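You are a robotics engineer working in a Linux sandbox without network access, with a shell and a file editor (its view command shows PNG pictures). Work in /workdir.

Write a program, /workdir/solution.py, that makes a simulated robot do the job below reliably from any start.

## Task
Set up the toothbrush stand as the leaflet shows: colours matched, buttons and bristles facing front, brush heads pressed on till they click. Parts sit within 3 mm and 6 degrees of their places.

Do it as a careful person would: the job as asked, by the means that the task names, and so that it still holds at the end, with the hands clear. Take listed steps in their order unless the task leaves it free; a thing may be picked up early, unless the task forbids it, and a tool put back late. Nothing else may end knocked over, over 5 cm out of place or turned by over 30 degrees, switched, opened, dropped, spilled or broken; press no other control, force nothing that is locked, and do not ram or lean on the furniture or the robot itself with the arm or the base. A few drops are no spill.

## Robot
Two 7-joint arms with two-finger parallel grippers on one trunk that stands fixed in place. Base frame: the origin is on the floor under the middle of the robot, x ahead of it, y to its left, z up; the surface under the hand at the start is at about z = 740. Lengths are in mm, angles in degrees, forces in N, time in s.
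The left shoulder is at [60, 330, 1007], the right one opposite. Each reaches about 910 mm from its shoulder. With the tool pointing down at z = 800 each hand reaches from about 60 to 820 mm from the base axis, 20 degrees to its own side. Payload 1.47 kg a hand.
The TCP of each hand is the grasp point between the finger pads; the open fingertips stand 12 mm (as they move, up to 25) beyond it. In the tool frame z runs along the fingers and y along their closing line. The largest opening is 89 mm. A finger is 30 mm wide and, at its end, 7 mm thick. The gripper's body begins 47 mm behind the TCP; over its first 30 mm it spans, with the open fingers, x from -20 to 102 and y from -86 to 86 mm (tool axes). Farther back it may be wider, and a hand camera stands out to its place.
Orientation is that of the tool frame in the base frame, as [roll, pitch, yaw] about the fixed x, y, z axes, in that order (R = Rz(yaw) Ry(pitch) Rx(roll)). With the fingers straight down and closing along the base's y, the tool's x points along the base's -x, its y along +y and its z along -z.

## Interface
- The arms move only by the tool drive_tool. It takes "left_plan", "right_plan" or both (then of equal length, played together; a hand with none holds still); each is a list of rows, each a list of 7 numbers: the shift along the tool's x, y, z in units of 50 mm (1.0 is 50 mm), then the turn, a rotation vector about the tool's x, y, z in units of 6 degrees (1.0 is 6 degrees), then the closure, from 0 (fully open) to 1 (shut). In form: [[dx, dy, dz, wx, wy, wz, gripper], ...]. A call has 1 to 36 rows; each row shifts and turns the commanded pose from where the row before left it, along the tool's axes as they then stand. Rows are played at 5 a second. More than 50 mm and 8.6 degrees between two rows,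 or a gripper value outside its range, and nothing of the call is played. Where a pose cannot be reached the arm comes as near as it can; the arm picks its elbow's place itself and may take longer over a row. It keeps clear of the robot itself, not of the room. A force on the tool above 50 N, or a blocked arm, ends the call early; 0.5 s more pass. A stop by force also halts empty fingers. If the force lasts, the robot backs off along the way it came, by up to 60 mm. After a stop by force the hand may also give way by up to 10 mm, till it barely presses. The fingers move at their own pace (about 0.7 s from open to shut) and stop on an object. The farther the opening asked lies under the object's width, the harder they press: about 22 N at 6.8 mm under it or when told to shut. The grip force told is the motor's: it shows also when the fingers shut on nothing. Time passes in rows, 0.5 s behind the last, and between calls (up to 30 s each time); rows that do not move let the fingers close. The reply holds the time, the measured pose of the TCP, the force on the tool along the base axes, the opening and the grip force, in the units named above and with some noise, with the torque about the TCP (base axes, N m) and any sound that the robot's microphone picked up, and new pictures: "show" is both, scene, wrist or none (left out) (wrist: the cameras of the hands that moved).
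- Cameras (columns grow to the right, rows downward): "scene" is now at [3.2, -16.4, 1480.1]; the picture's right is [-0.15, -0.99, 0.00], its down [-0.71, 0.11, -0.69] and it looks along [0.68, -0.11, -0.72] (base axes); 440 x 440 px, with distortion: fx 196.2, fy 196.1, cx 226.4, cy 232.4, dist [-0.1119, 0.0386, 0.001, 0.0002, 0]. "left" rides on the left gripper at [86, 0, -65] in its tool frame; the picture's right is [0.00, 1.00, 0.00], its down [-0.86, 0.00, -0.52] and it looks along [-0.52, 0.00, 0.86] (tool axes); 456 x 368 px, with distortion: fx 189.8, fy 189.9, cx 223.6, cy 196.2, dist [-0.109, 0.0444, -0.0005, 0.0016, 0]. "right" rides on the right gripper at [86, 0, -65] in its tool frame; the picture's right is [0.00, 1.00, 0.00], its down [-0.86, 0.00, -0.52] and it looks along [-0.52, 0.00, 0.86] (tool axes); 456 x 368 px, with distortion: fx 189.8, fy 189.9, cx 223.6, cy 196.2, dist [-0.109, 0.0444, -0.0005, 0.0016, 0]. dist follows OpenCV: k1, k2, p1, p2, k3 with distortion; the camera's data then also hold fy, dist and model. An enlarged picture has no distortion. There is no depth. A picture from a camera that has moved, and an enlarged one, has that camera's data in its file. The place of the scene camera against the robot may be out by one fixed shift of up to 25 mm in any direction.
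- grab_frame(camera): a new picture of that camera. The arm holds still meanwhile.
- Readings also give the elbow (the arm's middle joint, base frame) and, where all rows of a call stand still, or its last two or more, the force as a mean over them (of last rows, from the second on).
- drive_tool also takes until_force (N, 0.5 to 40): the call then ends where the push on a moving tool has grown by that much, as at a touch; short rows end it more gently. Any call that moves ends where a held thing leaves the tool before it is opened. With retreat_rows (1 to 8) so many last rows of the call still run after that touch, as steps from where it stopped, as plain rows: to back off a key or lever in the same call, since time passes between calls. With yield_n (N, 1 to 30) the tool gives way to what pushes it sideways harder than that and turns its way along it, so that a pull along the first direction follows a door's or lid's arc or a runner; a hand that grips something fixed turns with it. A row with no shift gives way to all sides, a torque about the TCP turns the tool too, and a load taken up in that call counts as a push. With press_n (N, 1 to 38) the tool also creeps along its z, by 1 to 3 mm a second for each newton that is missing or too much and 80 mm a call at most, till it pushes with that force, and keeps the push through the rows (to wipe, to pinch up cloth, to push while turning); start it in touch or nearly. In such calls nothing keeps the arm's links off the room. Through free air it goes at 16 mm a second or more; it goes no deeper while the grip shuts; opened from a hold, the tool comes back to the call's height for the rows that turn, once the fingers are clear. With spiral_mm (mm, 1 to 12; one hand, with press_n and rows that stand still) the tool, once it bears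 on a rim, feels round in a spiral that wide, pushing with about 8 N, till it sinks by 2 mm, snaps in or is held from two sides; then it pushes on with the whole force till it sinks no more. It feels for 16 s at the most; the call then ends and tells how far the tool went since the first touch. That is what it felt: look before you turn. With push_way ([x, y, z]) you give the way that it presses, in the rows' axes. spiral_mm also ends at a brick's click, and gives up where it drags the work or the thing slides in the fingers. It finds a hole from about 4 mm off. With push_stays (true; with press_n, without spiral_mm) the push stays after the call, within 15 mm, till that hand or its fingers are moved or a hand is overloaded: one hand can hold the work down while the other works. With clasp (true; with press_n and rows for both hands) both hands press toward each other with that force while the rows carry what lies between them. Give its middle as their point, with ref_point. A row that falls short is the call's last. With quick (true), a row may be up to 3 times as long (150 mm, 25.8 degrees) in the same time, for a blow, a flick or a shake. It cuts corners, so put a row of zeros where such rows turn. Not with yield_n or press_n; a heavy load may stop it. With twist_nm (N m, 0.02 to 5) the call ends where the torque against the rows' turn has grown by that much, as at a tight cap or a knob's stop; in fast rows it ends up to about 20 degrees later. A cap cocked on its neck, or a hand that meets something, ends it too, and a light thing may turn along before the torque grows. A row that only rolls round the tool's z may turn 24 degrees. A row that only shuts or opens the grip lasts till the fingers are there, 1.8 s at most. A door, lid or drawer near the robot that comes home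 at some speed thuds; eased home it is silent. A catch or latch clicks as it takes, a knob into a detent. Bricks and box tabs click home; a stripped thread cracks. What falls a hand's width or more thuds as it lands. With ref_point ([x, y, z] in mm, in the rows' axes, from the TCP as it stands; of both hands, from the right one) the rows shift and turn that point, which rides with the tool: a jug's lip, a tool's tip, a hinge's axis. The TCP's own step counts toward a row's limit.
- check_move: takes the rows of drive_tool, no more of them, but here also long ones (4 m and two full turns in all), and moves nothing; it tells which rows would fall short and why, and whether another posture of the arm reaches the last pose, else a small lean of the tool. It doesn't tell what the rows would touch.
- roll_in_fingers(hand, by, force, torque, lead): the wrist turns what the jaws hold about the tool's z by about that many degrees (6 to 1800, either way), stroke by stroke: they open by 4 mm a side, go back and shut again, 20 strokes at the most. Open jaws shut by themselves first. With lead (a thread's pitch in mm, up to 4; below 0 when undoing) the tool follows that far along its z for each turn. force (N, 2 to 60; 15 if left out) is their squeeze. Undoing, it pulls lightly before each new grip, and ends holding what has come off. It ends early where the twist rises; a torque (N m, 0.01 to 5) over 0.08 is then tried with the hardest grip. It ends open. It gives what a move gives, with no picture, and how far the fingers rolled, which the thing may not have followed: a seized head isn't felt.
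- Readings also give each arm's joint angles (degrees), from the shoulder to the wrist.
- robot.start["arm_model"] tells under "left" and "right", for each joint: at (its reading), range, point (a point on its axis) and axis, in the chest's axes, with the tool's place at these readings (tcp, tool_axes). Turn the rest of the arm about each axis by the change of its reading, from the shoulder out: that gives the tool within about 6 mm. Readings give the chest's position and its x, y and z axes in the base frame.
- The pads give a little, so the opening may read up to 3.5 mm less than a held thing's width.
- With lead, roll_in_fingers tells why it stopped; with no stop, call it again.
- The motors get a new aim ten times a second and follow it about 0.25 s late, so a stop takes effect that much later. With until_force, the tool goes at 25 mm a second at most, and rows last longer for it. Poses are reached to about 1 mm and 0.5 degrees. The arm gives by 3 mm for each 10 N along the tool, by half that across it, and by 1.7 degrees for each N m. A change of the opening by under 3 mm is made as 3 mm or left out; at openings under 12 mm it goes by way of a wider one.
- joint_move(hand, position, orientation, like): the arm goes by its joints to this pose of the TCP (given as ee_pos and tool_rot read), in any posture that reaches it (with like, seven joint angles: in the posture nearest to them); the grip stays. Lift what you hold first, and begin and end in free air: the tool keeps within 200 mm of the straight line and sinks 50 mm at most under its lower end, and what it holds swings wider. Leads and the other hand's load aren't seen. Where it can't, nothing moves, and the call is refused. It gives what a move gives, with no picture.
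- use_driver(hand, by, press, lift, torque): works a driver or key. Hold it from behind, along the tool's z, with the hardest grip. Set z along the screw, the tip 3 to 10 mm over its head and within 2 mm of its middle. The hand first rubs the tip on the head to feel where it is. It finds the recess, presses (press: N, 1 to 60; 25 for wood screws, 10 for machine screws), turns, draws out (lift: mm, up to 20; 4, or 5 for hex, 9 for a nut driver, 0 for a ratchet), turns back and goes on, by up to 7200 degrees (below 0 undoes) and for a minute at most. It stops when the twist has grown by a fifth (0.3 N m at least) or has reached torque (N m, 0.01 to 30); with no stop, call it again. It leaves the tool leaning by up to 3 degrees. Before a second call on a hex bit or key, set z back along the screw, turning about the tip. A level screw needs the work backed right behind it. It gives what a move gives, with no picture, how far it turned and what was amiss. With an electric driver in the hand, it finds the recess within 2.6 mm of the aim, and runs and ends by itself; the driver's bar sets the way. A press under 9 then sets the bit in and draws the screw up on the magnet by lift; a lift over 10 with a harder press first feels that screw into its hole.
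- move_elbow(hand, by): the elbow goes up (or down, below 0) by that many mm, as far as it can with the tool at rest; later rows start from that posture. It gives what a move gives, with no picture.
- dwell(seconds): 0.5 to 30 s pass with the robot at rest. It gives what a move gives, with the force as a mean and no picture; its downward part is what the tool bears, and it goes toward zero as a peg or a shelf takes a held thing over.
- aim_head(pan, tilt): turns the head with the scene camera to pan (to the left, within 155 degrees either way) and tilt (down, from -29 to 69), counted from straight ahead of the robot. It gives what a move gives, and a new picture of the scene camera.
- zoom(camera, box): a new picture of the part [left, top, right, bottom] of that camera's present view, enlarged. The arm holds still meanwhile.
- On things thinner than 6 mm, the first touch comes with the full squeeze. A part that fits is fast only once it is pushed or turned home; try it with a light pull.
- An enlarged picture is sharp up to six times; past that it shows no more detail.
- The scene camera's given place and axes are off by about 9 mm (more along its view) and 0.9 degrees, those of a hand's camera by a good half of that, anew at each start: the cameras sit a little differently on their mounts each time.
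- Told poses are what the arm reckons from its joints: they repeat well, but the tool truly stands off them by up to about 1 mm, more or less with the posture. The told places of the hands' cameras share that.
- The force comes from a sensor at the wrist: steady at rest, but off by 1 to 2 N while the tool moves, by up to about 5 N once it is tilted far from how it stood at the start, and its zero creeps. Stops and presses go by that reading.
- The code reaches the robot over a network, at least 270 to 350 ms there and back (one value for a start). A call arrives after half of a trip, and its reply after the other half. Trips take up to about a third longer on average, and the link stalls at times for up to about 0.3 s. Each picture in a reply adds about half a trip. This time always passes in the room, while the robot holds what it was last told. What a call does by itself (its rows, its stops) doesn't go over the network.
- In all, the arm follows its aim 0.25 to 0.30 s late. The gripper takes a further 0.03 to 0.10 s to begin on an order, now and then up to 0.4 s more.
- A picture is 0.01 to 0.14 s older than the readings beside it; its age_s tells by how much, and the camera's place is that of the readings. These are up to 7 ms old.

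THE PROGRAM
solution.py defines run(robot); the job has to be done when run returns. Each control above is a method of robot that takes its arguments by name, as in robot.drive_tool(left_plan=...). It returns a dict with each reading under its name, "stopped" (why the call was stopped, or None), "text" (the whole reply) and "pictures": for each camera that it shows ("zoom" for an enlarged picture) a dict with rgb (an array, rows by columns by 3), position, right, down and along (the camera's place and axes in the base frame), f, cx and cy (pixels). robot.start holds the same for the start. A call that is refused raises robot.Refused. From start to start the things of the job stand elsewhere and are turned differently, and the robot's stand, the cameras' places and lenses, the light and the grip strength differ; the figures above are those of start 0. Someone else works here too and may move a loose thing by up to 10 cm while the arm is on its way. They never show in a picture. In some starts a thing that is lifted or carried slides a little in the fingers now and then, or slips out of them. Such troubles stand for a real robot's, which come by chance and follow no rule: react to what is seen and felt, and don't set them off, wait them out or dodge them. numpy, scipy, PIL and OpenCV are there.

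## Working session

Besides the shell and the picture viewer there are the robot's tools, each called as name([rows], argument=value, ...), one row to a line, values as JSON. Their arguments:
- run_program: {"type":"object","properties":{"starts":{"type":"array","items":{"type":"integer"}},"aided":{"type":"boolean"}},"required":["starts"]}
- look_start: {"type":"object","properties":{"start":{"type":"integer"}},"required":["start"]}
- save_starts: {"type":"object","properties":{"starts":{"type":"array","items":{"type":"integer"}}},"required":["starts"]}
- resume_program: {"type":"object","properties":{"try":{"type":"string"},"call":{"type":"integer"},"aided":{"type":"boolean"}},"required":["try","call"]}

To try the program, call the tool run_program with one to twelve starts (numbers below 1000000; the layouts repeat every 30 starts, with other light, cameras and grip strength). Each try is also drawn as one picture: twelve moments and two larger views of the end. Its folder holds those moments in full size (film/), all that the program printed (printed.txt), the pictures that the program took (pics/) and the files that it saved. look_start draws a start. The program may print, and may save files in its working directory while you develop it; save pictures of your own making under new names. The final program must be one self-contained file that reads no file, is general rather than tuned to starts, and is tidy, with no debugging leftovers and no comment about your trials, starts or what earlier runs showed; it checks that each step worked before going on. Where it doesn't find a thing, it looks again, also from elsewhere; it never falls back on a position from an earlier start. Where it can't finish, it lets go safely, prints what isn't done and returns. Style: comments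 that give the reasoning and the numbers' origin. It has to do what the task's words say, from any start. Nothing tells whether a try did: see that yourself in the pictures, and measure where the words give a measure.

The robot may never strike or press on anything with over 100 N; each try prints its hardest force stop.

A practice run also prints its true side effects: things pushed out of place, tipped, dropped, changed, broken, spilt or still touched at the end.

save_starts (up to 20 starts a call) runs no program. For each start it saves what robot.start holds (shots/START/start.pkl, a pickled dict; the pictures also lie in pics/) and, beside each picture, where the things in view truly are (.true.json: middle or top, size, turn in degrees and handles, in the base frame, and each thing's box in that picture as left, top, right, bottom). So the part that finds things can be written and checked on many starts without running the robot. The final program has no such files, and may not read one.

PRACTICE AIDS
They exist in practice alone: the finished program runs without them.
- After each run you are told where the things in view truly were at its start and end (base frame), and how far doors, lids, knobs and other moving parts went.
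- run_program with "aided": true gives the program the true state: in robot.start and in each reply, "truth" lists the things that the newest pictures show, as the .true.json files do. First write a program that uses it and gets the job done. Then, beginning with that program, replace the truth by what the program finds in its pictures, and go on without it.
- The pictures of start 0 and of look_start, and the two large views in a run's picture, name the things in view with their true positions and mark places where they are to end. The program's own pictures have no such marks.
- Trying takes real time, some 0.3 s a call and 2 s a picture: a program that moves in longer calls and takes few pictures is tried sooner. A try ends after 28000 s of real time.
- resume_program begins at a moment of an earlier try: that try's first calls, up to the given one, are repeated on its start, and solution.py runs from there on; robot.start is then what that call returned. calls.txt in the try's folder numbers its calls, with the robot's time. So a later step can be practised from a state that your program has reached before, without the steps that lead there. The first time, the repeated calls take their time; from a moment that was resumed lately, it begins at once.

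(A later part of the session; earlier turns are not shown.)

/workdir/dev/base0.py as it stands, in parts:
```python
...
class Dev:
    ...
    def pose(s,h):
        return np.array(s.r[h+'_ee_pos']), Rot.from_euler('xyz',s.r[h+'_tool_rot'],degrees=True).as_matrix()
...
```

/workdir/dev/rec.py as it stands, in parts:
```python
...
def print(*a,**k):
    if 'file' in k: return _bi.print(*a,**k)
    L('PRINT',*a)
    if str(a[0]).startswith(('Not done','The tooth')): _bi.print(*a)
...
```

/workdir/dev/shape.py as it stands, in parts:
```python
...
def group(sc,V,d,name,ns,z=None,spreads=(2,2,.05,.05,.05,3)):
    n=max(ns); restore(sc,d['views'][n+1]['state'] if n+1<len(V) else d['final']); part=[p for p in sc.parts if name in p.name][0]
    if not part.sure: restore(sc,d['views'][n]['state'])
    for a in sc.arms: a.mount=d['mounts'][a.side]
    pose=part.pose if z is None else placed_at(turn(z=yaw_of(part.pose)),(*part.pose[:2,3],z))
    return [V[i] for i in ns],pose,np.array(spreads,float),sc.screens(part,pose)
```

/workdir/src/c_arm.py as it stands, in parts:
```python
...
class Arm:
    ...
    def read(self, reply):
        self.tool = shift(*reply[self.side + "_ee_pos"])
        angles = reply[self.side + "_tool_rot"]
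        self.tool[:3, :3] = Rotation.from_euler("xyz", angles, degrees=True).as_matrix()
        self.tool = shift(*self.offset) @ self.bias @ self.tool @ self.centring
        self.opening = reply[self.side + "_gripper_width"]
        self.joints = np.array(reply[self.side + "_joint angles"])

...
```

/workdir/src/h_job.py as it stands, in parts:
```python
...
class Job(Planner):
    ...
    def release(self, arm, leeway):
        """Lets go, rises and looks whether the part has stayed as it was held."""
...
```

```bash
cd /workdir; awk '/install green hood/{f=1} /install pink hood/{f=0} f' runs/032_start111/log.txt | cut -c1-200 | grep -v "^ *view\|drive l [12]  " | head -130; grep -n "< calibrate" runs/032_start111/log.txt | cut -c1-250
```

```text
> install green hood
  > at_home green hood
  < at_home False off seat [ -32.98  441.62 -199.96   -0.04   -0.16  178.76] | off home [ -49.84  440.43 -205.07    0.      0.   -179.45] 
  > plan green hood
  < plan (left,[  0.    0.   38.5   0.  180.    0. ],[ 469.91  -58.3   944.07   -0.05   -0.17 -178.85])  
  > approach left green hood
    # 442 t 790.0 drive l 29  [427.7 383.6 944.7] F [-0.8  0.5  0.8] w 32.0  
    > all_in_place left
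    < all_in_place True  
    # 445 t 792.9 drive l 6  [426.5 382.8 810.4] F [-0.8  0.5  1. ] w 32.0  
    > confirm green hood
      fit [ 0.52 -1.55  0.63  0.   -0.   -0.15] 1.00
    < confirm True pose [427.45 383.75 743.93   0.     0.   179.76] yaw 179.8 f1.00 mine-true [ 1.45 -1.25  0.33] dyaw 179.8 tilt 0 
    > ground green hood
    < ground None pose [427.5  383.76 744.     0.01   0.01 179.72] yaw 179.7 f1.00 mine-true [ 1.5  -1.24  0.4 ] dyaw 179.7 tilt 0 
  < approach True  
  > pick left green hood
    # 449 t 797.0 drive l 6 {'until_force': 4} [426.6 384.5 782.8] F [-0.5  0.4  1. ] w 32.0  
  < pick None held [  0.06   0.03  38.88  -0.28 180.    -0.16] 
  # 452 t 807.3 drive l 36  [ 468.6  -57.9 1017.2] F [-0.8  0.3  1.3] w 16.4  
  > insert left green hood
    > aim_at_seat left green hood
      > in_hand left
        fit [ 0.13  0.05  0.87  0.03 -0.05 -0.01] 1.00
      < in_hand True held [ -0.07   0.08  38.01  -0.29 179.95  -0.21] mine-true [ 0.72 -1.72 -0.56] dyaw -179.9 tilt 1 
      fit [ 0.61  0.24 -0.01 -0.05 -0.01  0.01] 0.77
    < aim_at_seat [470.56 -57.91 982.06 179.97   2.12   0.04]  
    > push_home left green hood
      # 457 t 812.8 drive l 28 {'until_force': 3.0} [ 470.2  -58.7 1008.1] F [-0.8  0.7  2. ] w 16.4 stopped in row 4  
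    < push_home False  
    > aim_at_seat left green hood
      > in_hand left
        fit [ 0.18  0.03  0.54  0.02 -0.34 -0.  ] 1.00
      < in_hand True held [ -0.12   0.06  38.34  -0.28 179.65  -0.19] mine-true [ 0.46 -1.22 -0.34] dyaw -179.9 tilt 1 
      fit [ 0.1  -0.01 -0.01 -0.03  0.   -0.02] 0.88
    < aim_at_seat [470.51 -57.87 982.38 179.92   2.08   0.51]  
    > push_home left green hood
      # 463 t 819.3 drive l 28 {'until_force': 3.0} [ 468.4  -57.6 1007.9] F [-0.7  0.3  1.3] w 16.4 stopped in row 4  
    < push_home False  
    > push_home left green hood
      # 468 t 825.4 drive l 28 {'until_force': 3.0} [ 470.4  -57.1 1007.9] F [-0.8  0.4  1.1] w 16.4 stopped in row 4  
    < push_home False  
    > push_home left green hood
      # 473 t 831.2 drive l 28 {'until_force': 3.0} [ 470.1  -58.2 1007.7] F [-0.9  0.6  1.5] w 16.4 stopped in row 3  
    < push_home False  
    > push_home left green hood
      # 478 t 837.2 drive l 28 {'until_force': 3.0} [ 469.6  -57.  1007.7] F [-0.9  0.7  1.3] w 16.4 stopped in row 4  
    < push_home False  
    > aim_at_seat left green hood
      > in_hand left
        fit [ 0.33  0.08  0.58  0.05 -0.6  -0.01] 0.94
      < in_hand True held [ -0.28   0.11  38.3   -0.29 179.4   -0.24] mine-true [ 0.14 -1.6   0.05] dyaw -179.9 tilt 1 
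      fit [ 0.14 -0.26 -0.01 -0.04 -0.   -0.  ] 0.85
    < aim_at_seat [470.63 -58.04 982.33 179.92   2.08   0.92]  
    > push_home left green hood
      # 484 t 843.4 drive l 28 {'until_force': 3.0} [ 468.4  -59.  1007.9] F [-1.   0.3  1.5] w 16.4 stopped in row 4  
    < push_home False  
    > push_home left green hood
      # 489 t 849.9 drive l 28 {'until_force': 3.0} [ 471.1  -56.  1007.8] F [-0.9  0.4  1. ] w 16.4 stopped in row 4  
    < push_home False  
    > push_home left green hood
      # 494 t 855.9 drive l 28 {'until_force': 3.0} [ 468.3  -57.1 1007.7] F [-0.9  0.7  1. ] w 16.4 stopped in row 3  
    < push_home False  
    > push_home left green hood
      # 499 t 861.9 drive l 27 {'until_force': 3.0} [ 471.   -58.2 1007.5] F [-1.1  0.1  0.7] w 16.4 stopped in row 4  
    < push_home False  
    > push_home left green hood
      # 504 t 868.2 drive l 28 {'until_force': 3.0} [ 468.4  -57.9 1007.9] F [-0.8  0.6  0.8] w 16.4 stopped in row 4  
    < push_home False  
    > push_home left green hood
      # 509 t 874.5 drive l 28 {'until_force': 3.0} [ 471.   -57.8 1007.8] F [-0.9  0.6  0.7] w 16.4 stopped in row 5  
    < push_home False  
    > push_home left green hood
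      # 514 t 880.3 drive l 28 {'until_force': 3.0} [ 469.3  -59.1 1007.9] F [-0.9  0.5  1.4] w 16.4 stopped in row 4  
    < push_home False  
    > push_home left green hood
      # 519 t 886.5 drive l 28 {'until_force': 3.0} [ 470.4  -56.5 1007.8] F [-0.8  0.4  0.9] w 16.4 stopped in row 4  
    < push_home False  
  < insert RAISED Setback('it does not go in')
  PRINT green hood: it does not go in
  > recover
    > put_aside left
      > set_down left
        # 522 t 905.9 drive l 20  [338.8 -34.4 802.7] F [-1.1  0.5  0.2] w 16.4  
        > in_hand left
        < in_hand True held [ -0.03   0.11  37.93  -0.29 179.96  -0.24] mine-true [ 1.15 -0.72  0.22] dyaw -179.8 tilt 1 
        # 524 t 908.3 drive l 5 {'until_force': 4} [339.8 -34.9 786.7] F [-1.1  0.5  0.5] w 16.4  
        # 525 t 911.4 drive l 25 {'until_force': 2.5} [339.8 -34.4 778.1] F [-0.8  0.3  0.9] w 16.4 stopped in row 11  
        > release left
          > confirm green hood
            fit [ 0.62  0.33 -0.04  0.   -0.   -0.6 ] 0.98
          < confirm True pose [ 340.18  -35.44  739.97   -0.     -0.   -179.48] yaw -179.5 f0.98 mine-true [ 0.18 -1.44  0.37] dyaw 179.5 tilt 0 
      < set_down None  cpu 12.9
    < put_aside None  cpu 13.1
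    # 529 t 917.5 drive l 10  [339.8 -35.3 945.2] F [-0.9  0.5  0.3] w 32.8  
  < recover None  cpu 13.1
  > look_at_stand left
    # 531 t 925.1 drive l 31  [404.5  -5.  884.4] F [-0.8  0.4  0. ] w 32.8  
  < look_at_stand v91 [475.88  15.14 781.    -0.     0.    -0.68] 
  > at_home green hood
  < at_home False off seat [-128.41   24.11 -204.01   -0.03   -0.36  179.42] | off home [-131.29   19.82 -208.44    0.      0.   -178.8 ] 
  > plan green hood
    # 533 t 929.8 drive l 15  [ 347.8  451.1 1081.1] F [-1.1  0.7  0.6] w 32.8  
  < plan (right,[   0.     0.    38.5 -180.     0.     0. ],[ 469.09  -56.26  944.03   -0.03   -0.36 -178.9 ])  
  > approach right green hood
    # 536 t 934.6 drive r 13  [339.7 -34.  946.9] F [-0.3  0.1  0.6] w 32.0  
    > all_in_place right
    < all_in_place True  
    # 539 t 937.4 drive r 6  [340.5 -33.9 809. ] F [-0.2  0.3  0.5] w 32.0  
    > confirm green hood
      fit [ 0.35  0.65 -0.48  0.    0.    0.4 ] 1.00
    < confirm True pose [ 339.84  -36.1   739.49   -0.     -0.   -179.09] yaw -179.1 f1.00 mine-true [-0.16 -2.1  -0.11] dyaw 179.9 tilt 0 
    > ground green hood
    < ground None pose [ 339.5   -36.09  740.      0.     -0.01 -179.07] yaw -179.1 f1.00 mine-true [-0.5  -2.09  0.4 ] dyaw 179.9 tilt 0 
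  < approach True  
  > pick right green hood
    # 542 t 939.5 drive r 1  [339.5 -34.5 803.5] F [-0.4  0.3  0.6] w 32.0  
    # 543 t 941.9 drive r 7 {'until_force': 4} [339.  -34.1 778.9] F [-0.2  0.1  0.5] w 32.0  
    # 544 t 943.7 drive r 2  [339.1 -34.1 779. ] F [-0.3  0.2  0.3] w 16.4  
  < pick None held [ -1.15   0.1   38.3  179.7    0.15   0.47] 
  # 546 t 949.5 drive r 21  [ 469.  -54. 1017.] F [-0.3  0.3  1. ] w 16.4  
  > insert right green hood
    > aim_at_seat right green hood
      > in_hand right
        fit [-0.12  0.06 -1.79  0.03  0.05  0.  ] 0.95
      < in_hand True held [ -1.28   0.05  40.09 179.74   0.14   0.55] mine-true [-0.7  -2.06 -0.74] dyaw 179.9 tilt 0 
      fit [ 1.59 -2.72  0.02  0.04 -0.01  0.01] 0.67
    < aim_at_seat [ 469.68  -58.75  984.16    1.89 -179.64    0.71]  
    # 548 t 951.1 drive r 1  [ 470.1  -57.4 1014.8] F [-0.5  0.1  0.7] w 16.4  
    # 549 t 952.1 drive r 1  [ 470.3  -56.8 1011.4] F [-0.5  0.1  0.7] w 16.4  
21:< calibrate None mount [-0.81 -0.51  4.25  0.49 -0.44 -0.18] bias [0. 0. 0. 0. 0. 0.] stand [476.    12.69 781.    -0.     0.    -0.12] centring -0.35 cpu 1.3
76:< calibrate None mount [ 0.68 -0.25  1.85  0.1   0.01 -0.22] bias [-1.02 -1.72 -0.01  0.   -0.   -0.08] stand [476.    12.69 781.    -0.     0.    -0.12] centring 0.01 cpu 1.1
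```

```bash
cd /workdir; awk '/install green hood/{f=1} /install pink hood/{f=0} f' runs/032_start111/log.txt | cut -c1-170 | grep -v "^ *view\|drive [lr] [12]  \|fit \[" | tail -n +115 | grep -v "all_in_place\|> " | head -80
```

```text
    < aim_at_seat [ 469.68  -58.75  984.16    1.89 -179.64    0.71]  
      # 551 t 954.8 drive r 28 {'until_force': 3.0} [ 470.9  -56.7 1010.7] F [-0.1  0.2  1.3] w 16.4 stopped in row 4  
    < push_home False  
      < in_hand True held [ -1.59   0.1   40.12 179.71   0.15   1.99] mine-true [-0.7  -1.86  0.13] dyaw 179.4 tilt 0 
    < aim_at_seat [ 471.05  -58.61  984.22    1.89 -178.73    0.74]  
      # 557 t 965.1 drive r 27 {'until_force': 3.0} [474.1 -56.8 988.7] F [-0.5 -0.1  0.9] w 16.4 stopped in row 23  
      # 558 t 966.8 drive r 7 {'until_force': 3.0} [474.4 -57.1 988.7] F [-0.4  0.1  0.8] w 16.4 stopped in row 4  
    < push_home True  
    < confirm True pose [ 472.77  -58.74  948.33    0.     -0.01 -178.9 ] yaw -178.9 f0.99 mine-true [-0.23 -1.74 -0.27] dyaw -179.9 tilt 0 
  < at_home False off seat [  1.01   0.05   4.26   0.01  -0.28 179.98] | off home [   1.55   -1.92   -0.07    0.01   -0.   -178.22] 
  < plan (right,[   0.    -0.    38.5 -180.     0.     0. ],[ 471.76  -58.82  944.08    0.01   -0.29 -178.88])  
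    # 564 t 972.2 drive r 3  [ 473.1  -56.8 1016.3] F [-0.5 -0.1  0.4] w 30.8  
    # 567 t 974.6 drive r 3  [ 473.1  -56.8 1016.4] F [-0.3  0.   0.3] w 30.8  
    < confirm True pose [ 472.54  -58.78  948.61    0.02   -0.   -178.93] yaw -178.9 f0.97 mine-true [-0.47 -1.78  0.01] dyaw -179.9 tilt 0 
    < ground None pose [ 472.89  -58.77  948.19    0.02   -0.01 -178.92] yaw -178.9 f0.97 mine-true [-0.12 -1.77 -0.41] dyaw -179.9 tilt 0 
  < approach True  
    # 571 t 978.6 drive r 6 {'until_force': 4} [473.6 -56.6 986.8] F [-0.3  0.1  0.3] w 30.8  
  < pick None held [   0.04   -0.03   38.17 -179.9    -0.39   -0.02] 
    # 573 t 981.7 drive r 7 {'until_force': 3.0} [473.9 -56.4 987. ] F [-0.6 -0.1  1. ] w 16.4 stopped in row 4  
  < push_home True  
    < confirm True pose [ 472.49  -58.46  948.48    0.02   -0.02 -178.44] yaw -178.4 f0.97 mine-true [-0.51 -2.45 -0.12] dyaw 179.6 tilt 0 
  < at_home False off seat [   0.74    0.34    4.41    0.      0.27 -179.56] | off home [   1.27   -1.64    0.08    0.02   -0.01 -177.76] 
  < plan (right,[   0.     0.    38.5 -180.     0.     0. ],[ 471.76  -58.82  944.08    0.01   -0.29 -178.88])  
    # 579 t 987.2 drive r 3  [ 472.9  -56.5 1016.5] F [-0.5  0.   0.5] w 30.8  
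    # 582 t 989.6 drive r 3  [ 473.   -56.5 1016.5] F [-0.6 -0.1  0.7] w 30.8  
    < confirm True pose [ 472.5   -58.31  948.51    0.02   -0.02 -178.46] yaw -178.5 f0.96 mine-true [-0.5  -2.3  -0.09] dyaw 179.5 tilt 0 
    < ground None pose [ 472.85  -58.28  948.08    0.02   -0.02 -178.39] yaw -178.4 f0.96 mine-true [-0.15 -2.28 -0.52] dyaw 179.6 tilt 0 
  < approach True  
    # 586 t 993.9 drive r 7 {'until_force': 4} [473.1 -56.9 986.7] F [-0.2 -0.1  0.6] w 30.8  
  < pick None held [  -0.44   -0.04   37.8  -179.88   -0.34   -0.02] 
    # 588 t 997.2 drive r 8 {'until_force': 3.0} [473.3 -56.8 986.5] F [-0.4 -0.1  0.9] w 16.4 stopped in row 4  
  < push_home True  
    < confirm True pose [ 472.61  -58.65  948.26    0.01   -0.01 -178.41] yaw -178.4 f0.98 mine-true [-0.39 -2.65 -0.34] dyaw 179.6 tilt 0 
  < at_home False off seat [   0.86    0.14    4.18   -0.      0.28 -179.53] | off home [   1.39   -1.83   -0.15    0.01   -0.   -177.73] 
  < plan (right,[ -0.   -0.   38.5 180.   -0.   -0. ],[ 471.76  -58.82  944.08    0.01   -0.29 -178.88])  
    # 594 t 1002.8 drive r 3  [ 473.3  -56.7 1016.3] F [-0.4  0.1  0. ] w 30.8  
    # 597 t 1005.2 drive r 3  [ 473.3  -56.8 1016.3] F [-0.5  0.2  0.2] w 30.8  
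    < confirm True pose [ 472.5   -58.46  948.44    0.02   -0.02 -178.26] yaw -178.3 f0.96 mine-true [-0.5  -2.46 -0.16] dyaw 179.7 tilt 0 
    < ground None pose [ 472.83  -58.44  948.03    0.02   -0.02 -178.22] yaw -178.2 f0.96 mine-true [-0.17 -2.44 -0.57] dyaw 179.8 tilt 0 
  < approach True  
    # 601 t 1009.5 drive r 7 {'until_force': 4} [473.9 -57.4 987. ] F [-0.5  0.2  0.5] w 30.8  
  < pick None held [   0.4    -0.     38.19 -179.99   -0.07   -0.18] 
    # 603 t 1012.9 drive r 7 {'until_force': 3.0} [474.1 -56.9 987. ] F [-0.6  0.   0.9] w 16.4 stopped in row 5  
  < push_home True  
    < confirm True pose [ 472.74  -58.89  948.19    0.01   -0.   -178.56] yaw -178.6 f0.98 mine-true [-0.26 -1.89 -0.41] dyaw 179.4 tilt 0 
  < at_home False off seat [   0.98   -0.1     4.11   -0.      0.29 -179.68] | off home [   1.52   -2.07   -0.21    0.01    0.   -177.88] 
  < plan (right,[ -0.    0.   38.5 180.   -0.   -0. ],[ 471.76  -58.82  944.08    0.01   -0.29 -178.88])  
    # 609 t 1018.3 drive r 3  [ 472.9  -57.1 1016.1] F [-0.6  0.3  0.5] w 30.8  
    # 612 t 1020.6 drive r 3  [ 473.   -57.1 1016.1] F [-0.4  0.3  0.7] w 30.8  
    < confirm True pose [ 472.5   -58.77  948.26    0.02   -0.   -178.42] yaw -178.4 f0.97 mine-true [-0.5  -1.77 -0.34] dyaw 179.6 tilt 0 
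    < ground None pose [ 472.84  -58.76  947.86    0.02   -0.   -178.42] yaw -178.4 f0.97 mine-true [-0.16 -1.76 -0.74] dyaw 179.6 tilt 0 
  < approach True  
    # 616 t 1024.9 drive r 7 {'until_force': 4} [473.6 -57.6 987.3] F [-0.7  0.1  0.6] w 30.8  
  < pick None held [  0.19   0.03  38.9  179.9    0.37  -0.45] 
    # 618 t 1027.9 drive r 7 {'until_force': 3.0} [473.7 -56.9 987.4] F [-0.5  0.2  0.7] w 16.4 stopped in row 4  
  < push_home True  
    < confirm True pose [ 472.69  -58.81  948.29    0.01   -0.   -178.29] yaw -178.3 f0.97 mine-true [-0.31 -2.81 -0.31] dyaw 179.7 tilt 0 
  < at_home False off seat [   0.93   -0.02    4.21   -0.      0.29 -179.41] | off home [   1.47   -2.     -0.11    0.02    0.   -177.61] 
  < plan (right,[   0.     0.    38.5 -180.     0.     0. ],[ 471.76  -58.82  944.08    0.01   -0.29 -178.88])  
    # 624 t 1034.0 drive r 3  [ 473.6  -57.3 1016. ] F [-0.5  0.1  0.2] w 30.8  
    # 627 t 1036.3 drive r 3  [ 473.5  -57.1 1015.9] F [-0.4  0.2  0.2] w 30.8  
    < confirm True pose [ 472.43  -58.67  948.18    0.02   -0.01 -178.41] yaw -178.4 f0.97 mine-true [-0.57 -2.67 -0.42] dyaw 179.6 tilt 0 
    < ground None pose [ 472.75  -58.66  947.79    0.02   -0.01 -178.42] yaw -178.4 f0.97 mine-true [-0.25 -2.66 -0.81] dyaw 179.6 tilt 0 
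  < approach True  
    # 631 t 1040.4 drive r 6 {'until_force': 4} [473.4 -57.1 987.2] F [-0.5  0.   0.4] w 30.8  
  < pick None held [  -0.18   -0.     38.65 -179.99    0.4    -0.18] 
    # 633 t 1043.6 drive r 7 {'until_force': 3.0} [473.7 -56.8 987.3] F [-0.7  0.2  0.8] w 16.4 stopped in row 4  
  < push_home True  
    < confirm True pose [ 472.63  -58.37  948.05    0.01   -0.02 -178.62] yaw -178.6 f0.98 mine-true [-0.37 -2.37 -0.55] dyaw 179.4 tilt 0 
  < at_home True off seat [   0.88    0.42    3.98   -0.      0.27 -179.74] | off home [   1.41   -1.56   -0.35    0.01   -0.01 -177.94] 
< install True  cpu 16.2
    # 638 t 1049.8 drive r 7  [411.4  17.8 978.5] F [-0.6  0.2  0.6] w 30.8  
    < confirm True pose [475.89  14.25 764.     0.2   -0.01   0.79] yaw 0.8 f0.98 mine-true [-1.57 -2.02  1.  ] dyaw 0.8 tilt 0 
    < confirm True pose [475.89  14.26 763.99   0.19  -0.01   0.95] yaw 1.0 f0.98 mine-true [-1.57 -2.01  0.99] dyaw 1.0 tilt 0 
    < at_home True off seat [ 0.02 -0.88  0.99  0.2  -0.01  1.63] | off home [ 0.02 -0.88  0.99  0.2  -0.01  1.63] 
  < at_home True off seat [-1.84  2.69 -0.49 -0.41 -0.01  0.42] | off home [-1.91  1.29  0.5  -0.22 -0.02  2.05] 
```

```bash
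cd /workdir; awk '/install green handle.s brush/{f=1} /install pink handle.s brush/{f=0} f' runs/032_start111/log.txt | cut -c1-190 | grep -v "^ *view\|drive [lr] [12]  " | awk '/> insert/{g=1} g' | head -60; cat dev/show.py | head -30
```

```text
  > insert left green handle's brush head
    > aim_at_seat left green handle's brush head
      > in_hand left
        fit [-0.   -0.12  0.   -0.08  0.02 -0.  ] 0.90
      < in_hand True held [  2.05   0.14  73.32 179.9   -0.04  -0.1 ] mine-true [ 1.18 -1.91 -0.12] dyaw -0.9 tilt 1 
      fit [-2.03  0.05  0.01  0.02  0.01  0.  ] 0.95
    < aim_at_seat [ 472.65  -58.69  970.04 -179.89    1.7     0.11]  
    > push_home left green handle's brush head
      # 338 t 607.9 drive l 24 {'until_force': 3.0} [472.1 -58.7 990.2] F [-1.2  0.8  1.4] w 11.2 stopped in row 5  
    < push_home False  
    > aim_at_seat left green handle's brush head
      > in_hand left
        fit [ 0.01 -0.06  0.17 -0.05  0.18 -0.  ] 0.89
      < in_hand True held [  2.06   0.08  73.15 179.92  -0.04   0.16] mine-true [ 0.48 -1.19 -0.1 ] dyaw -0.4 tilt 0 
      fit [-1.06  0.41  0.    0.05  0.   -0.  ] 0.89
    < aim_at_seat [ 471.37  -58.47  969.87 -179.87    1.7    -0.15]  
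    > push_home left green handle's brush head
      # 344 t 614.8 drive l 24 {'until_force': 3.0} [469.5 -57.6 990.1] F [-1.1  1.1  1.2] w 11.2 stopped in row 5  
    < push_home False  
    > push_home left green handle's brush head
      # 349 t 622.3 drive l 24 {'until_force': 3.0} [471.5 -57.9 983.7] F [-0.9  0.8  1. ] w 11.2 stopped in row 10  
      # 350 t 624.1 drive l 17 {'until_force': 3.0} [471.8 -58.4 983.8] F [-1.   0.7  1.2] w 11.2 stopped in row 5  
      > click left green handle's brush head
        # 351 t 630.2 drive l 35 {'until_force': 14} [472.3 -57.6 971.3] F [-0.7  0.8  1.4] w 11.2 stopped in row 26  heard: snap
        > twist left green handle's brush head
    < push_home True  
  > release left
    # 354 t 634.3 drive l 3  [ 470.9  -58.  1013.1] F [-0.9  1.   0.8] w 25.2  
    > confirm green handle's brush head
      fit [ 0.12  0.12 -3.05 -0.11  0.03  1.68] 0.83
    < confirm True pose [473.68 -58.31 893.66  -0.11   0.03   0.9 ] yaw 0.9 f0.83 mine-true [-3.1  -1.27 -4.43] dyaw 0.9 tilt 1 
  > at_home green handle's brush head
  < at_home True off seat [ 0.12  0.12 -3.05 -0.15  0.02  1.92] | off home [-3.03  0.44 -4.34 -0.1   0.03  1.54] 
< install True  cpu 1.2
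> review pink handle
  > check pink handle
    # 357 t 641.5 drive l 27  [453.2  16.1 990.3] F [-1.   0.7  1. ] w 25.2  
    > confirm pink handle
      fit [-0.12  0.49 -0.07 -0.16 -0.02 -0.21] 0.94
    < confirm True pose [477.39  13.69 762.93  -0.17  -0.02  -0.89] yaw -0.9 f0.94 mine-true [-1.09 -2.08 -0.07] dyaw -0.9 tilt 0 
    > confirm pink handle
      fit [-0.12  0.49 -0.08 -0.16 -0.02 -0.01] 0.94
    < confirm True pose [477.39  13.69 762.92  -0.16  -0.02  -0.9 ] yaw -0.9 f0.94 mine-true [-1.08 -2.08 -0.08] dyaw -0.9 tilt 0 
    > at_home pink handle
    < at_home True off seat [-0.12  0.49 -0.08 -0.16 -0.02 -0.26] | off home [-0.12  0.49 -0.08 -0.16 -0.02 -0.26] 
  > at_home pink handle
  < at_home True off seat [-0.12  0.49 -0.08 -0.16 -0.02 -0.26] | off home [-0.12  0.49 -0.08 -0.16 -0.02 -0.26] 
from lib import *
a=sys.argv; show(a[1],[int(x) for x in a[2].split(',')],int(a[3]) if len(a)>3 else 2,int(a[4]) if len(a)>4 else 700,{'0':False,'1':True,'2':'after'}[a[5] if len(a)>5 else '1'])
```

```bash
cd /workdir; echo ==50; awk '/install drip/{f=1} /install paste/{f=0} f' runs/031_start50/log.txt | cut -c1-240 | grep "plan\|check\|PRINT\|pick\|push_home\|straighten" | head -24; echo ==110;  awk '/install drip/{f=1} /install paste/{f=0} f' runs/032_start110/log.txt | cut -c1-240 | grep "< plan\|PRINT\|pick\|push_home"; echo; awk '/install drip/{n++} n==2' runs/032_start110/log.txt | cut -c1-200 | grep -v "view\|fit \[" | head -32; cat dev/t20.py | head -30
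```

```text
==50
  > plan drip pan
  < plan (left,[-19.5   0.   27.5   0.  180.    0. ],[396.74  13.83 746.3    0.    -0.     0.12])  
    > straighten left
    # 74 check: left hand would fall short: row 22, 23, 24, 25 (row 22: the arm would meet the other arm; short by 21.0 mm and 0.0 degrees; another posture of the arm reaches the last pose)
    # 75 check: left hand would fall short: row 22, 23, 24, 25 (row 22: the arm would meet the other arm; short by 21.0 mm and 0.0 degrees; another posture of the arm reaches the last pose)
    > straighten left
    # 78 check: left hand would fall short: row 22, 23, 24, 25 (row 22: the arm would meet the other arm; short by 20.0 mm and 0.0 degrees; another posture of the arm reaches the last pose)
  PRINT drip pan: out of reach
  > plan drip pan
    # 79 check: left hand would fall short: row 11, 12, 13, 14 (row 11: the arm would meet the other arm; short by 41.0 mm and 3.0 degrees; another posture of the arm reaches the last pose)
    # 80 check: left hand would fall short: row 11, 12, 13, 14 (row 11: the arm would meet the other arm; short by 36.0 mm and 4.0 degrees; another posture of the arm reaches the last pose)
  < plan (left,[-19.5   0.   27.5   0.  180.    0. ],[396.74  13.83 746.3    0.    -0.     0.12])  
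    # 85 check: left hand would fall short: row 3, 4, 5, 6 (row 3: the arm would meet the other arm; short by 20.0 mm and 0.0 degrees; another posture of the arm reaches the last pose)
    # 86 check: left hand would fall short: row 3, 4, 5, 6 (row 3: the arm would meet the other arm; short by 20.0 mm and 0.0 degrees; another posture of the arm reaches the last pose)
    > straighten left
  > pick left drip pan
  < pick None held [ -18.14   -0.07   26.44    0.23 -179.99   -0.16] 
    > push_home left drip pan
    < push_home True  
==110
  < plan (left,[-19.5   0.   27.5  -0.  180.   -0. ],[395.45  17.18 746.3    0.     0.     0.09])  
  PRINT drip pan: out of reach
  < plan (left,[-19.5   0.   27.5  -0.  180.   -0. ],[395.45  17.18 746.3    0.     0.     0.09])  
  PRINT drip pan: out of reach
  < plan (left,[-19.5   0.   27.5  -0.  180.   -0. ],[395.45  17.18 746.3    0.     0.     0.09])  
  PRINT drip pan: out of reach
  < plan (left,[-19.5   0.   27.5  -0.  180.   -0. ],[395.45  17.18 746.3    0.     0.     0.09])  
  PRINT drip pan: out of reach
  < plan (left,[-19.5   0.   27.5  -0.  180.   -0. ],[395.45  17.18 746.3    0.     0.     0.09])  
  PRINT drip pan: out of reach
  < plan (left,[-19.5   0.   27.5  -0.  180.   -0. ],[395.45  17.18 746.3    0.     0.     0.09])  
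  PRINT drip pan: out of reach
  < plan (left,[-19.5   0.   27.5  -0.  180.   -0. ],[395.45  17.18 746.3    0.     0.     0.09])  
  PRINT drip pan: out of reach
  < plan (left,[-19.5   0.   27.5  -0.  180.   -0. ],[395.45  17.18 746.3    0.     0.     0.09])  
  PRINT drip pan: out of reach
  < plan (left,[-27.43  -0.    28.53  -0.   156.     0.  ],[395.45  17.18 746.3    0.     0.     0.09])  
  > pick left drip pan
  < pick None held [ -13.21   -0.02   38.12   -0.   -156.1    -0.13] 
    > push_home left drip pan
    < push_home True  
PRINT The toothbrush stand is set up.

> install drip pan
  > at_home drip pan
  < at_home False off seat [ -92.86 -275.87   -1.19   -0.     -0.     -2.85] | off home [ -92.86 -275.87   -1.19   -0.     -0.     -2.85] 
  > plan drip pan
  < plan (left,[-27.43  -0.    28.53  -0.   156.     0.  ],[395.45  17.18 746.3    0.     0.     0.09])  
  > approach left drip pan
    # 565 t 968.5 drive l 12  [ 275.9 -259.6  945. ] F [ 0.4  1.  -0.4] w 30.4  
    > all_in_place left
    < all_in_place True  
    # 568 t 971.4 drive l 6  [ 276.  -259.5  805.2] F [ 0.4  0.9 -0.4] w 30.4  
    > confirm drip pan
    < confirm True pose [ 303.41 -258.83  744.07    0.      0.     -2.78] yaw -2.8 f0.75 mine-true [-0.61  2.19  0.07] dyaw 0.2 tilt 0 
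    > ground drip pan
    < ground None pose [ 303.52 -258.83  744.      0.      0.     -2.78] yaw -2.8 f0.75 mine-true [-0.5  2.2  0. ] dyaw 0.2 tilt 0 
  < approach True  
  > pick left drip pan
    # 571 t 973.3 drive l 1  [ 276.8 -259.8  800.7] F [ 0.4  0.8 -0.4] w 30.4  
    # 572 t 975.8 drive l 8 {'until_force': 4} [ 275.7 -260.2  772.7] F [-0.2  1.1  0.1] w 30.4  
    # 573 t 977.2 drive l 2  [ 276.  -260.   773.2] F [0.8 1.3 1. ] w 17.9  
  < pick None held [ -13.21   -0.02   38.12   -0.   -156.1    -0.13] 
  # 575 t 982.3 drive l 19  [291.5  14.7 775. ] F [ 0.4  0.9 -1.3] w 17.9  
  > insert left drip pan
    > aim_at_seat left drip pan
      > in_hand left
      < in_hand True held [ -13.37   -0.09   38.02    0.01 -155.69   -0.31] mine-true [-0.57  2.6  -0.57] dyaw 0.3 tilt 0 
    < aim_at_seat [366.96  17.07 775.3   -0.13 155.69   0.33]  
    # 577 t 983.9 drive l 1  [294.7  15.  775.8] F [ 0.6  0.7 -1.1] w 17.9  
    # 578 t 984.9 drive l 1  [298.   15.2 776.9] F [ 0.5  0.9 -1.2] w 17.9  
    # 579 t 986.0 drive l 1  [300.4  14.3 776.1] F [ 0.7  0.8 -0.8] w 17.9  
    > push_home left drip pan
      # 580 t 994.0 drive l 36 {'until_force': 4.0} [335.9  14.2 776.2] F [ 0.3  0.8 -1.2] w 17.9  
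      # 581 t 1001.3 drive l 32 {'until_force': 4.0} [367.6  14.2 776. ] F [ 0.9  1.1 -1.3] w 17.9  
from plansim import *
def desc(job,p,c):
    if not c: return 'NONE'
    arm,g,goal=c[:3]; pick=p.pose@g
    return '%s grasp z%.0f yaw %.0f tilt %.0f goal %s lean %.0f %s'%(arm.side,carry(g,(0,0,12))[2],yaw_of(pick),180-lean_of(pick),np.round(carry(inverse(job.stand)@goal,p.middle)),lean_of(goal),np.round(c[3:]))
def state(run,name,k):
    d=pickle.load(open(f'/workdir/runs/{run}/rec.pkl','rb')); job=setup(4)
    restore(job,[s for s in d['states'] if name in s[0]][k][2]); return job
if __name__=='__main__':
  for run,name,k,who in (('020_start5','pink handle',1,5),('020_start12','beaker',0,2),('020_start12','sand timer',1,2)):
    job=state(run,name,k); p=job.parts[who]; print(p.name,np.round(carry(inverse(job.stand)@p.pose,[(0,0,0),(0,0,p.height)])).tolist())
    t=time.time(); print(' rescue',desc(job,p,job.plan_rescue(p)),'%.1f'%(time.time()-t))
    t=time.time(); print(' shove',desc(job,p,job.plan_shove(p)),'%.1f'%(time.time()-t))
```

```bash
cd /workdir; awk '/install paste/{f=1} /install sand/{f=0} f' runs/032_start109/log.txt | cut -c1-190 | grep -v "^ *view\|drive [lr] [12]  \|> push\|< push_home F" | awk '/> pick/{g=1} g' | head -44;  grep "< calibrate\|< look_at_stand" runs/032_start109/log.txt | cut -c1-220; echo; awk '/install drip/{f=1} /install paste/{f=0} f' runs/032_start107/log.txt | grep "until_force\|look_at_stand v" | cut -c1-150
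```

```text
  > pick right paste tube
    # 100 t 200.3 drive r 14 {'until_force': 4} [ 527.4 -236.5  854.4] F [-0.1  0.2 -0.1] w 35.1  
  < pick None held [   0.5     0.    110.51 -127.38 -127.07    0.12] 
  # 103 t 208.0 drive r 23  [539.5  50.1 903.3] F [-0.1  0.  -0.6] w 13.3  
  > insert right paste tube
    > aim_at_seat right paste tube
      > in_hand right
        fit [-0.11 -0.18 -0.31 -0.07  0.03 -0.01] 0.65
        fit [-0.16 -0.41  3.99 -0.16  0.06 -0.  ] 0.66
        fit [ 0.11 -0.01 -0.25 -0.    0.01  0.02] 0.32
        fit [ 0.04  0.01 -3.19 -0.01 -0.09 -0.04] 0.45
        fit [-0.02 -3.19  0.37 -1.93 -0.   -0.01] 0.50
        fit [-0.15 10.86  0.23  6.47  0.07  0.02] 0.64
        fit [ 0.15 -5.98  2.82 -3.49 -0.07  0.01] 0.34
        fit [-0.09  8.15  4.48  4.84  0.03  0.02] 0.53
      < in_hand True held [   0.33   -0.11  110.82 -127.39 -127.1     0.  ] mine-true [-0.16 -0.46  0.33] dyaw 0.0 tilt 0 
      fit [ 0.41  0.4  -0.01  0.   -0.   -0.  ] 1.00
    < aim_at_seat [539.35  51.36 873.81 127.44 127.05  -0.  ]  
      # 108 t 214.3 drive r 23 {'until_force': 4.0} [540.   50.3 891.2] F [-0.5 -0.6  0.1] w 13.3 stopped in row 7  
      # 109 t 216.1 drive r 20 {'until_force': 4.0} [539.9  50.1 891.1] F [-0.7 -0.3  0.2] w 13.3 stopped in row 5  
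    > aim_at_seat right paste tube
      > in_hand right
        fit [-0.15 -1.58 -1.31 -0.91  0.07 -0.  ] 0.66
        fit [-0.17 -2.36  2.39 -1.27  0.08  0.  ] 0.63
        fit [-0.13 -3.69  5.17 -1.92  0.06  0.01] 0.58
        fit [-0.08  0.16 -1.84 -0.03 -0.04 -0.03] 0.45
        fit [-0.02 -9.07  0.78 -5.34  0.   -0.  ] 0.51
        fit [-0.09 10.46  0.4   6.09  0.04  0.01] 0.61
        fit [ 0.23 -6.91  2.21 -3.84 -0.09  0.03] 0.34
        fit [0.02 7.7  4.23 4.58 0.   0.01] 0.52
      < in_hand True held [ -1.08  -0.14 111.82 127.07 126.76   0.96] mine-true [-0.65 -0.37 -1.28] dyaw 0.0 tilt 1 
      fit [ 0.38  0.28 -0.    0.   -0.   -0.  ] 1.00
    < aim_at_seat [ 539.28   51.02  874.82 -127.11 -126.71   -0.96]  
      # 115 t 223.7 drive r 23 {'until_force': 4.0} [539.8  50.2 891.8] F [-0.2  0.1  0.4] w 13.3 stopped in row 8  
      # 116 t 225.4 drive r 19 {'until_force': 4.0} [539.9  50.2 891.8] F [-0.1 -0.1  0.7] w 13.3 stopped in row 5  
      # 121 t 232.3 drive r 23 {'until_force': 4.0} [540.3  51.5 891.9] F [-0.4  0.   0.4] w 13.3 stopped in row 8  
      # 122 t 234.0 drive r 19 {'until_force': 4.0} [540.   51.5 891.9] F [0.  0.  0.8] w 13.3 stopped in row 4  
      # 127 t 240.8 drive r 23 {'until_force': 4.0} [540.5  51.  891.9] F [-0.1  0.   0.4] w 13.3 stopped in row 8  
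      # 128 t 242.6 drive r 19 {'until_force': 4.0} [540.5  51.1 891.9] F [-0.3  0.   0.5] w 13.3 stopped in row 4  
      # 133 t 249.6 drive r 23 {'until_force': 4.0} [538.7  50.9 892.3] F [-0.3  0.   0.5] w 13.3 stopped in row 8  
      # 134 t 251.3 drive r 20 {'until_force': 4.0} [538.8  50.9 892.3] F [-0.5 -0.1  0.6] w 13.3 stopped in row 4  
    > aim_at_seat right paste tube
      > in_hand right
        fit [-0.18 -1.17 -1.25 -0.62  0.11  0.01] 0.66
< calibrate None mount [ 3.74  3.74  1.3   0.49 -0.35  0.1 ] bias [0. 0. 0. 0. 0. 0.] stand [475.12 -34.3  781.     0.    -0.    -0.  ] centring 0.29 cpu 1.3
< calibrate None mount [ 3.7  -1.26 -1.58 -0.24 -0.2   0.66] bias [-0.89  1.16  0.01 -0.    0.    0.01] stand [475.12 -34.3  781.     0.    -0.    -0.  ] centring 0.54 cpu 1.2
    < look_at_stand v24 [474.83 -34.73 781.     0.    -0.    -0.04] 

    # 78 t 157.8 drive r 7 {'until_force': 4} [ 344.5 -225.5  772.5] F [-0.1  0.2 -0.2] w 31.5  
      # 86 t 171.4 drive r 36 {'until_force': 4.0} [369.6  64.6 775.8] F [-0.5  0.4 -0.7] w 18.1 stopped in row 12  
      # 87 t 173.1 drive r 36 {'until_force': 4.0} [370.7  64.6 775.9] F [ 0.1  0.2 -1.7] w 18.1 stopped in row 4  
      # 93 t 181.0 drive r 36 {'until_force': 4.0} [368.3  65.1 775.8] F [-0.8  0.1 -0.9] w 18.1 stopped in row 11  
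      # 94 t 183.4 drive r 36 {'until_force': 4.0} [372.3  65.8 776. ] F [-0.2  0.3 -1.6] w 18.1 stopped in row 8  
      # 95 t 185.1 drive r 36 {'until_force': 4.0} [373.   65.5 776.4] F [-0.8  0.4 -1.1] w 18.1 stopped in row 5  
      # 100 t 197.5 drive r 36 {'until_force': 4.0} [396.2  65.4 775.5] F [-0.6  1.1 -0.7] w 18.1  
      # 101 t 204.7 drive r 32 {'until_force': 4.0} [427.9  65.6 776. ] F [-1.7  0.4 -0.2] w 18.1  
    < look_at_stand v25 [478.48  67.33 781.    -0.    -0.    -0.81] 
```

```bash
cd /workdir; awk '/install paste/{f=1} /install sand/{f=0} f' runs/032_start109/log.txt | cut -c1-150 | grep "view\|until_force\|< in_hand\|< aim" | tail -16; grep -n "view" runs/032_start109/log.txt | sed -n 26,33p
```

```text
      # 116 t 225.4 drive r 19 {'until_force': 4.0} [539.9  50.2 891.8] F [-0.1 -0.1  0.7] w 13.3 stopped in row 5  
      # 121 t 232.3 drive r 23 {'until_force': 4.0} [540.3  51.5 891.9] F [-0.4  0.   0.4] w 13.3 stopped in row 8  
      # 122 t 234.0 drive r 19 {'until_force': 4.0} [540.   51.5 891.9] F [0.  0.  0.8] w 13.3 stopped in row 4  
      # 127 t 240.8 drive r 23 {'until_force': 4.0} [540.5  51.  891.9] F [-0.1  0.   0.4] w 13.3 stopped in row 8  
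      # 128 t 242.6 drive r 19 {'until_force': 4.0} [540.5  51.1 891.9] F [-0.3  0.   0.5] w 13.3 stopped in row 4  
      # 133 t 249.6 drive r 23 {'until_force': 4.0} [538.7  50.9 892.3] F [-0.3  0.   0.5] w 13.3 stopped in row 8  
      # 134 t 251.3 drive r 20 {'until_force': 4.0} [538.8  50.9 892.3] F [-0.5 -0.1  0.6] w 13.3 stopped in row 4  
      view 29 call 136
      < in_hand True held [ -0.67  -0.17 111.76 127.24 126.91   0.68] mine-true [-0.44  0.03 -0.8 ] dyaw -0.1 tilt 1 
    < aim_at_seat [ 539.38   51.42  874.75 -127.28 -126.87   -0.68]  
      # 140 t 258.8 drive r 23 {'until_force': 4.0} [541.   49.2 892.1] F [0.2 0.1 0.2] w 13.3 stopped in row 8  
      # 141 t 260.5 drive r 20 {'until_force': 4.0} [541.1  49.3 892.1] F [-0.1  0.   0.5] w 13.3 stopped in row 4  
      # 146 t 267.6 drive r 23 {'until_force': 4.0} [538.8  52.4 892.2] F [-0.3  0.2  0.3] w 13.3 stopped in row 8  
      # 147 t 269.3 drive r 20 {'until_force': 4.0} [538.9  52.4 892.2] F [-0.5  0.2  0.2] w 13.3 stopped in row 4  
      # 152 t 279.5 drive r 23 {'until_force': 4.0} [538.9  49.7 874.3] F [-0.1 -0.6  0.3] w 13.3 stopped in row 23  
    view 30 call 155
157:      view 25 call 94
160:    view 26 call 97
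175:      view 27 call 104
197:      view 28 call 111
243:      view 29 call 136
281:    view 30 call 155
296:      view 31 call 159
299:    view 32 call 162
```

```bash
cd /workdir/dev; python3 show.py 032_start109 27,28 2 640 2
```

```text
(no output)
```

View /workdir/tmp/t.png

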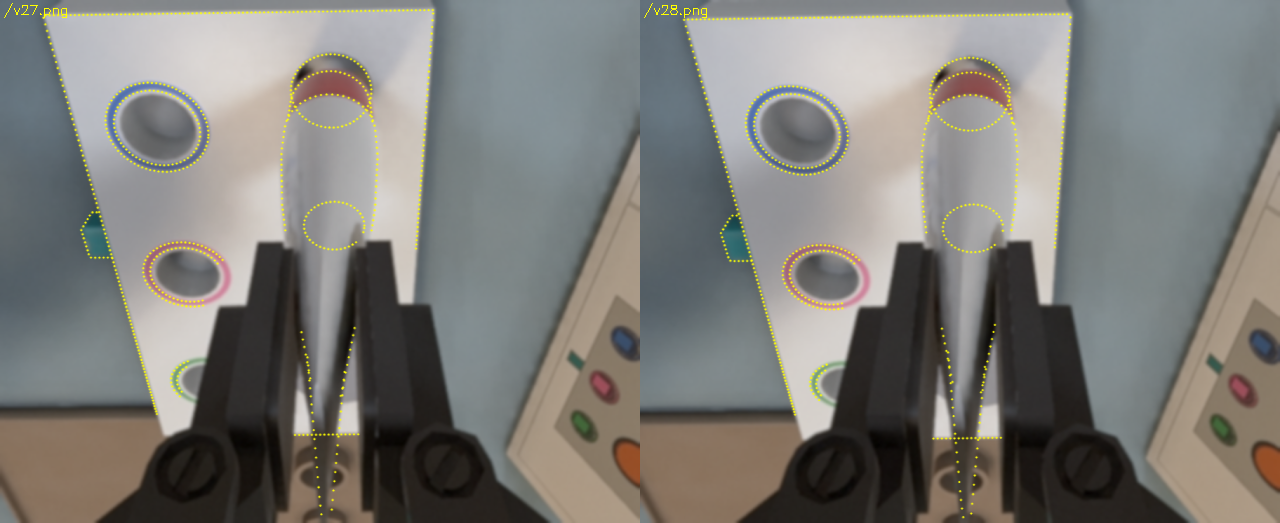

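```bash
cd /workdir/dev; cat ends.py; python3 ends.py 026 031 032 | cut -c1-220; awk '/install blue hood/{f=1} f' ../runs/032_start101/log.txt | cut -c1-190 | grep -v "^ *view\|drive [lr] [12]  " | awk '/> insert/{g=1} g' | head -24
```

```text
from lib import *
import collections
W={'Pan':(-10,0,753),'Tube':(64,86,826),'Timer':(64,26,806),'Beaker':(64,-54,819),'Handle':(0,0,840),'Ring':(0,0,895.5),'Head':(-2,0,934),'Hood':(-4,0,960.5)}
N={'Pan':'drip pan','Tube':'paste tube','Timer':'sand timer','Beaker':'beaker','Handle':'toothbrush handle','Ring':'name ring','Head':'brush head','Hood':'bristle hood'}
parts=all_parts(); S=collections.defaultdict(list)
for f in sorted(sum((glob.glob(f'/workdir/runs/{r}_start*/rec.pkl') for r in sys.argv[1].split(',')),[])):
    try: d=pickle.load(open(f,'rb'))
    except Exception: continue
    if not all(s[3] for s in d['final']['parts']): continue
    seen={}
    for v in d['views'][-22:]:
        for x in v['truth']:
            if 'centre' in x: seen[(x['name'],round(x['centre'][1]/30))]=x
    T=list(seen.values()); st=d['stand']; line=[]
    for p in parts:
        k=type(p).__name__; w=np.array(W[k],float); w[1]+=HANDLE_HOLES.get(p.name.split()[0],0); w=carry(st,w-(0,0,781))
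        ts=[x for x in T if N[k] in x['name']]
        if not ts: continue
        x=min(ts,key=lambda x:norm(x['centre']-w))
        if norm(x['centre']-w)>10: continue
        yaw=wrap(x['yaw']+90-yaw_of(st),p.alike) if p.period else 0
        S[k].append((x['tilt'],yaw,*(x['centre']-w)))
        if (k!='Hood' and x['tilt']>2) or abs(yaw)>3.5: line.append('%s %s/%.0f'%(p.name,x['tilt'],yaw))
    print(f.split('/')[-2],' '.join(line),end=' | ')
print()
for k,v in S.items():
    v=np.array(v,float); print(k,len(v),'tilt',dict(sorted(collections.Counter(v[:,0].astype(int).tolist()).items())),'yaw',dict(sorted(collections.Counter(np.abs(v[:,1]).round().astype(int).tolist()).items())),'sd',v[:,2:].std(0),'mean',v[:,2:].mean(0))
026_start32  | 026_start34  | 026_start37  | 026_start39  | 026_start41  | 026_start61  | 026_start63  | 026_start65  | 026_start66  | 026_start68  | 
Pan 10 tilt {0: 10} yaw {0: 10} sd [1.51 1.55 0.  ] mean [0.42 0.51 0.  ]
Tube 10 tilt {0: 10} yaw {0: 9, 1: 1} sd [1.14 1.44 0.  ] mean [0.16 0.47 0.  ]
Timer 10 tilt {0: 10} yaw {0: 10} sd [1.21 1.63 0.  ] mean [ 0.54  0.67 -0.  ]
Beaker 10 tilt {0: 10} yaw {0: 10} sd [1.33 1.35 0.  ] mean [ 0.3   0.57 -0.  ]
Handle 30 tilt {0: 30} yaw {0: 16, 1: 13, 2: 1} sd [1.16 1.27 0.  ] mean [0.09 0.33 0.  ]
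Ring 30 tilt {0: 30} yaw {0: 30} sd [1.2  1.23 0.5 ] mean [-0.07  0.23  0.  ]
Head 30 tilt {0: 30} yaw {0: 19, 1: 11} sd [1.15 1.25 0.18] mean [-0.01  0.36  0.03]
Hood 30 tilt {0: 18, 1: 5, 2: 5, 3: 1, 5: 1} yaw {0: 9, 1: 12, 2: 9} sd [1.19 1.11 0.18] mean [0.23 0.13 0.47]
  > insert left blue hood
    > aim_at_seat left blue hood
      > in_hand left
        fit [ 0.15  0.2   0.59  0.13 -0.06 -0.03] 1.00
      < in_hand True held [ -0.46   0.21  37.71   0.27 179.82  -0.22] mine-true [ 1.3  -0.77  0.59] dyaw 0.3 tilt 0 
      fit [ 0.44  0.08 -0.    0.01  0.03 -0.  ] 0.95
    < aim_at_seat [ 422.24  135.23  985.87 -179.83   -1.79   -0.2 ]  
    > push_home left blue hood
      # 451 t 823.7 drive l 26 {'until_force': 3.0} [423.8 136.1 986.1] F [-1.4 -0.8  0. ] w 16.4 stopped in row 26  
    < push_home True  
  > release left
    > confirm blue hood
      fit [-0.38 -0.27  0.45  0.01  0.01 -0.45] 0.98
    < confirm True pose [ 422.25  135.4   948.61    0.01   -0.01 -179.17] yaw -179.2 f0.98 mine-true [ 1.25 -1.6   1.01] dyaw -0.2 tilt 5 
  > at_home blue hood
  < at_home True off seat [  0.38   0.27   0.45  -0.08   0.05 179.51] | off home [   0.61   -0.36    0.22    0.02   -0.   -179.24] 
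< install True  
> review drip pan
  > check drip pan
    # 456 t 835.5 drive l 34  [351.1  64.7 839. ] F [-1.2 -0.9 -0.8] w 30.4  
    > confirm drip pan
      fit [ 0.64  0.51 -0.23 -0.    0.   -0.07] 0.97
    < confirm True pose [396.02  64.22 746.07  -0.01   0.01  -0.01] yaw -0.0 f0.97 mine-true [ 0.02 -0.79  0.07] dyaw -0.0 tilt 0 
    > at_home drip pan
```

```bash
cd /workdir/dev; python3 ends.py 031,032 | tail -8| cut -c1-220; python3 ends.py 020,021,022,023,024,025 2>/dev/null | tail -1| cut -c1-220; cat > t50.py <<'E'
from lib import *
import re
for f in sorted(glob.glob('/workdir/runs/03[12]_start*/log.txt')+glob.glob('/workdir/runs/026_start*/log.txt')):
    t=open(f).read()
    for m in re.finditer(r"until_force': 3.0\} \[(.*?)\] F \[(.*?)\] w (\S+) (.*?)\n    < push_home True  \n  > release.*?confirm True pose.*?mine-true \[(.*?)\] dyaw (\S+) tilt (\d+)\n  > at_home (\w+ \w+)\n.*?off seat \[(.*?)\]",t,re.S):
        if 'hood' in m.group(8) and int(m.group(7))>=2 and len(m.group(0))<2500: print(f.split('/')[-2],m.group(8),'tilt',m.group(7),'w',m.group(3)[:5],'off seat',m.group(9)[:24])
E
python3 t50.py; grep -n "def hood_shape" -A6 ../src/b_shapes.py; grep -n "def head_shape" -A8 ../src/b_shapes.py
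```

```text
Pan 22 tilt {0: 22} yaw {0: 20, 1: 2} sd [1.19 1.24 0.  ] mean [ 0.08  0.1  -0.  ]
Tube 22 tilt {0: 22} yaw {0: 18, 1: 4} sd [1.1  1.09 0.01] mean [0.27 0.35 0.  ]
Timer 22 tilt {0: 22} yaw {0: 22} sd [1.1  1.12 0.  ] mean [0.55 0.44 0.  ]
Beaker 22 tilt {0: 22} yaw {0: 22} sd [1.19 1.18 0.  ] mean [ 0.41  0.35 -0.  ]
Handle 66 tilt {0: 66} yaw {0: 38, 1: 26, 2: 2} sd [1.05 1.23 0.  ] mean [0.2  0.06 0.  ]
Ring 66 tilt {0: 66} yaw {0: 66} sd [1.16 1.24 0.49] mean [0.17 0.03 0.11]
Head 66 tilt {0: 66} yaw {0: 46, 1: 20} sd [1.06 1.2  0.12] mean [0.19 0.07 0.02]
Hood 66 tilt {0: 35, 1: 20, 2: 3, 3: 6, 4: 1, 5: 1} yaw {0: 18, 1: 36, 2: 9, 3: 3} sd [1.15 1.22 0.17] mean [0.41 0.05 0.47]
Hood 66 tilt {0: 32, 1: 8, 2: 14, 3: 6, 4: 5, 5: 1} yaw {0: 25, 1: 23, 2: 13, 3: 5} sd [1.32 1.16 0.29] mean [-0.26 -0.09  0.41]
Still running in the background as job /tmp/bash_jobs.1000/f6cd7b6854b7 (pid 12089).
```

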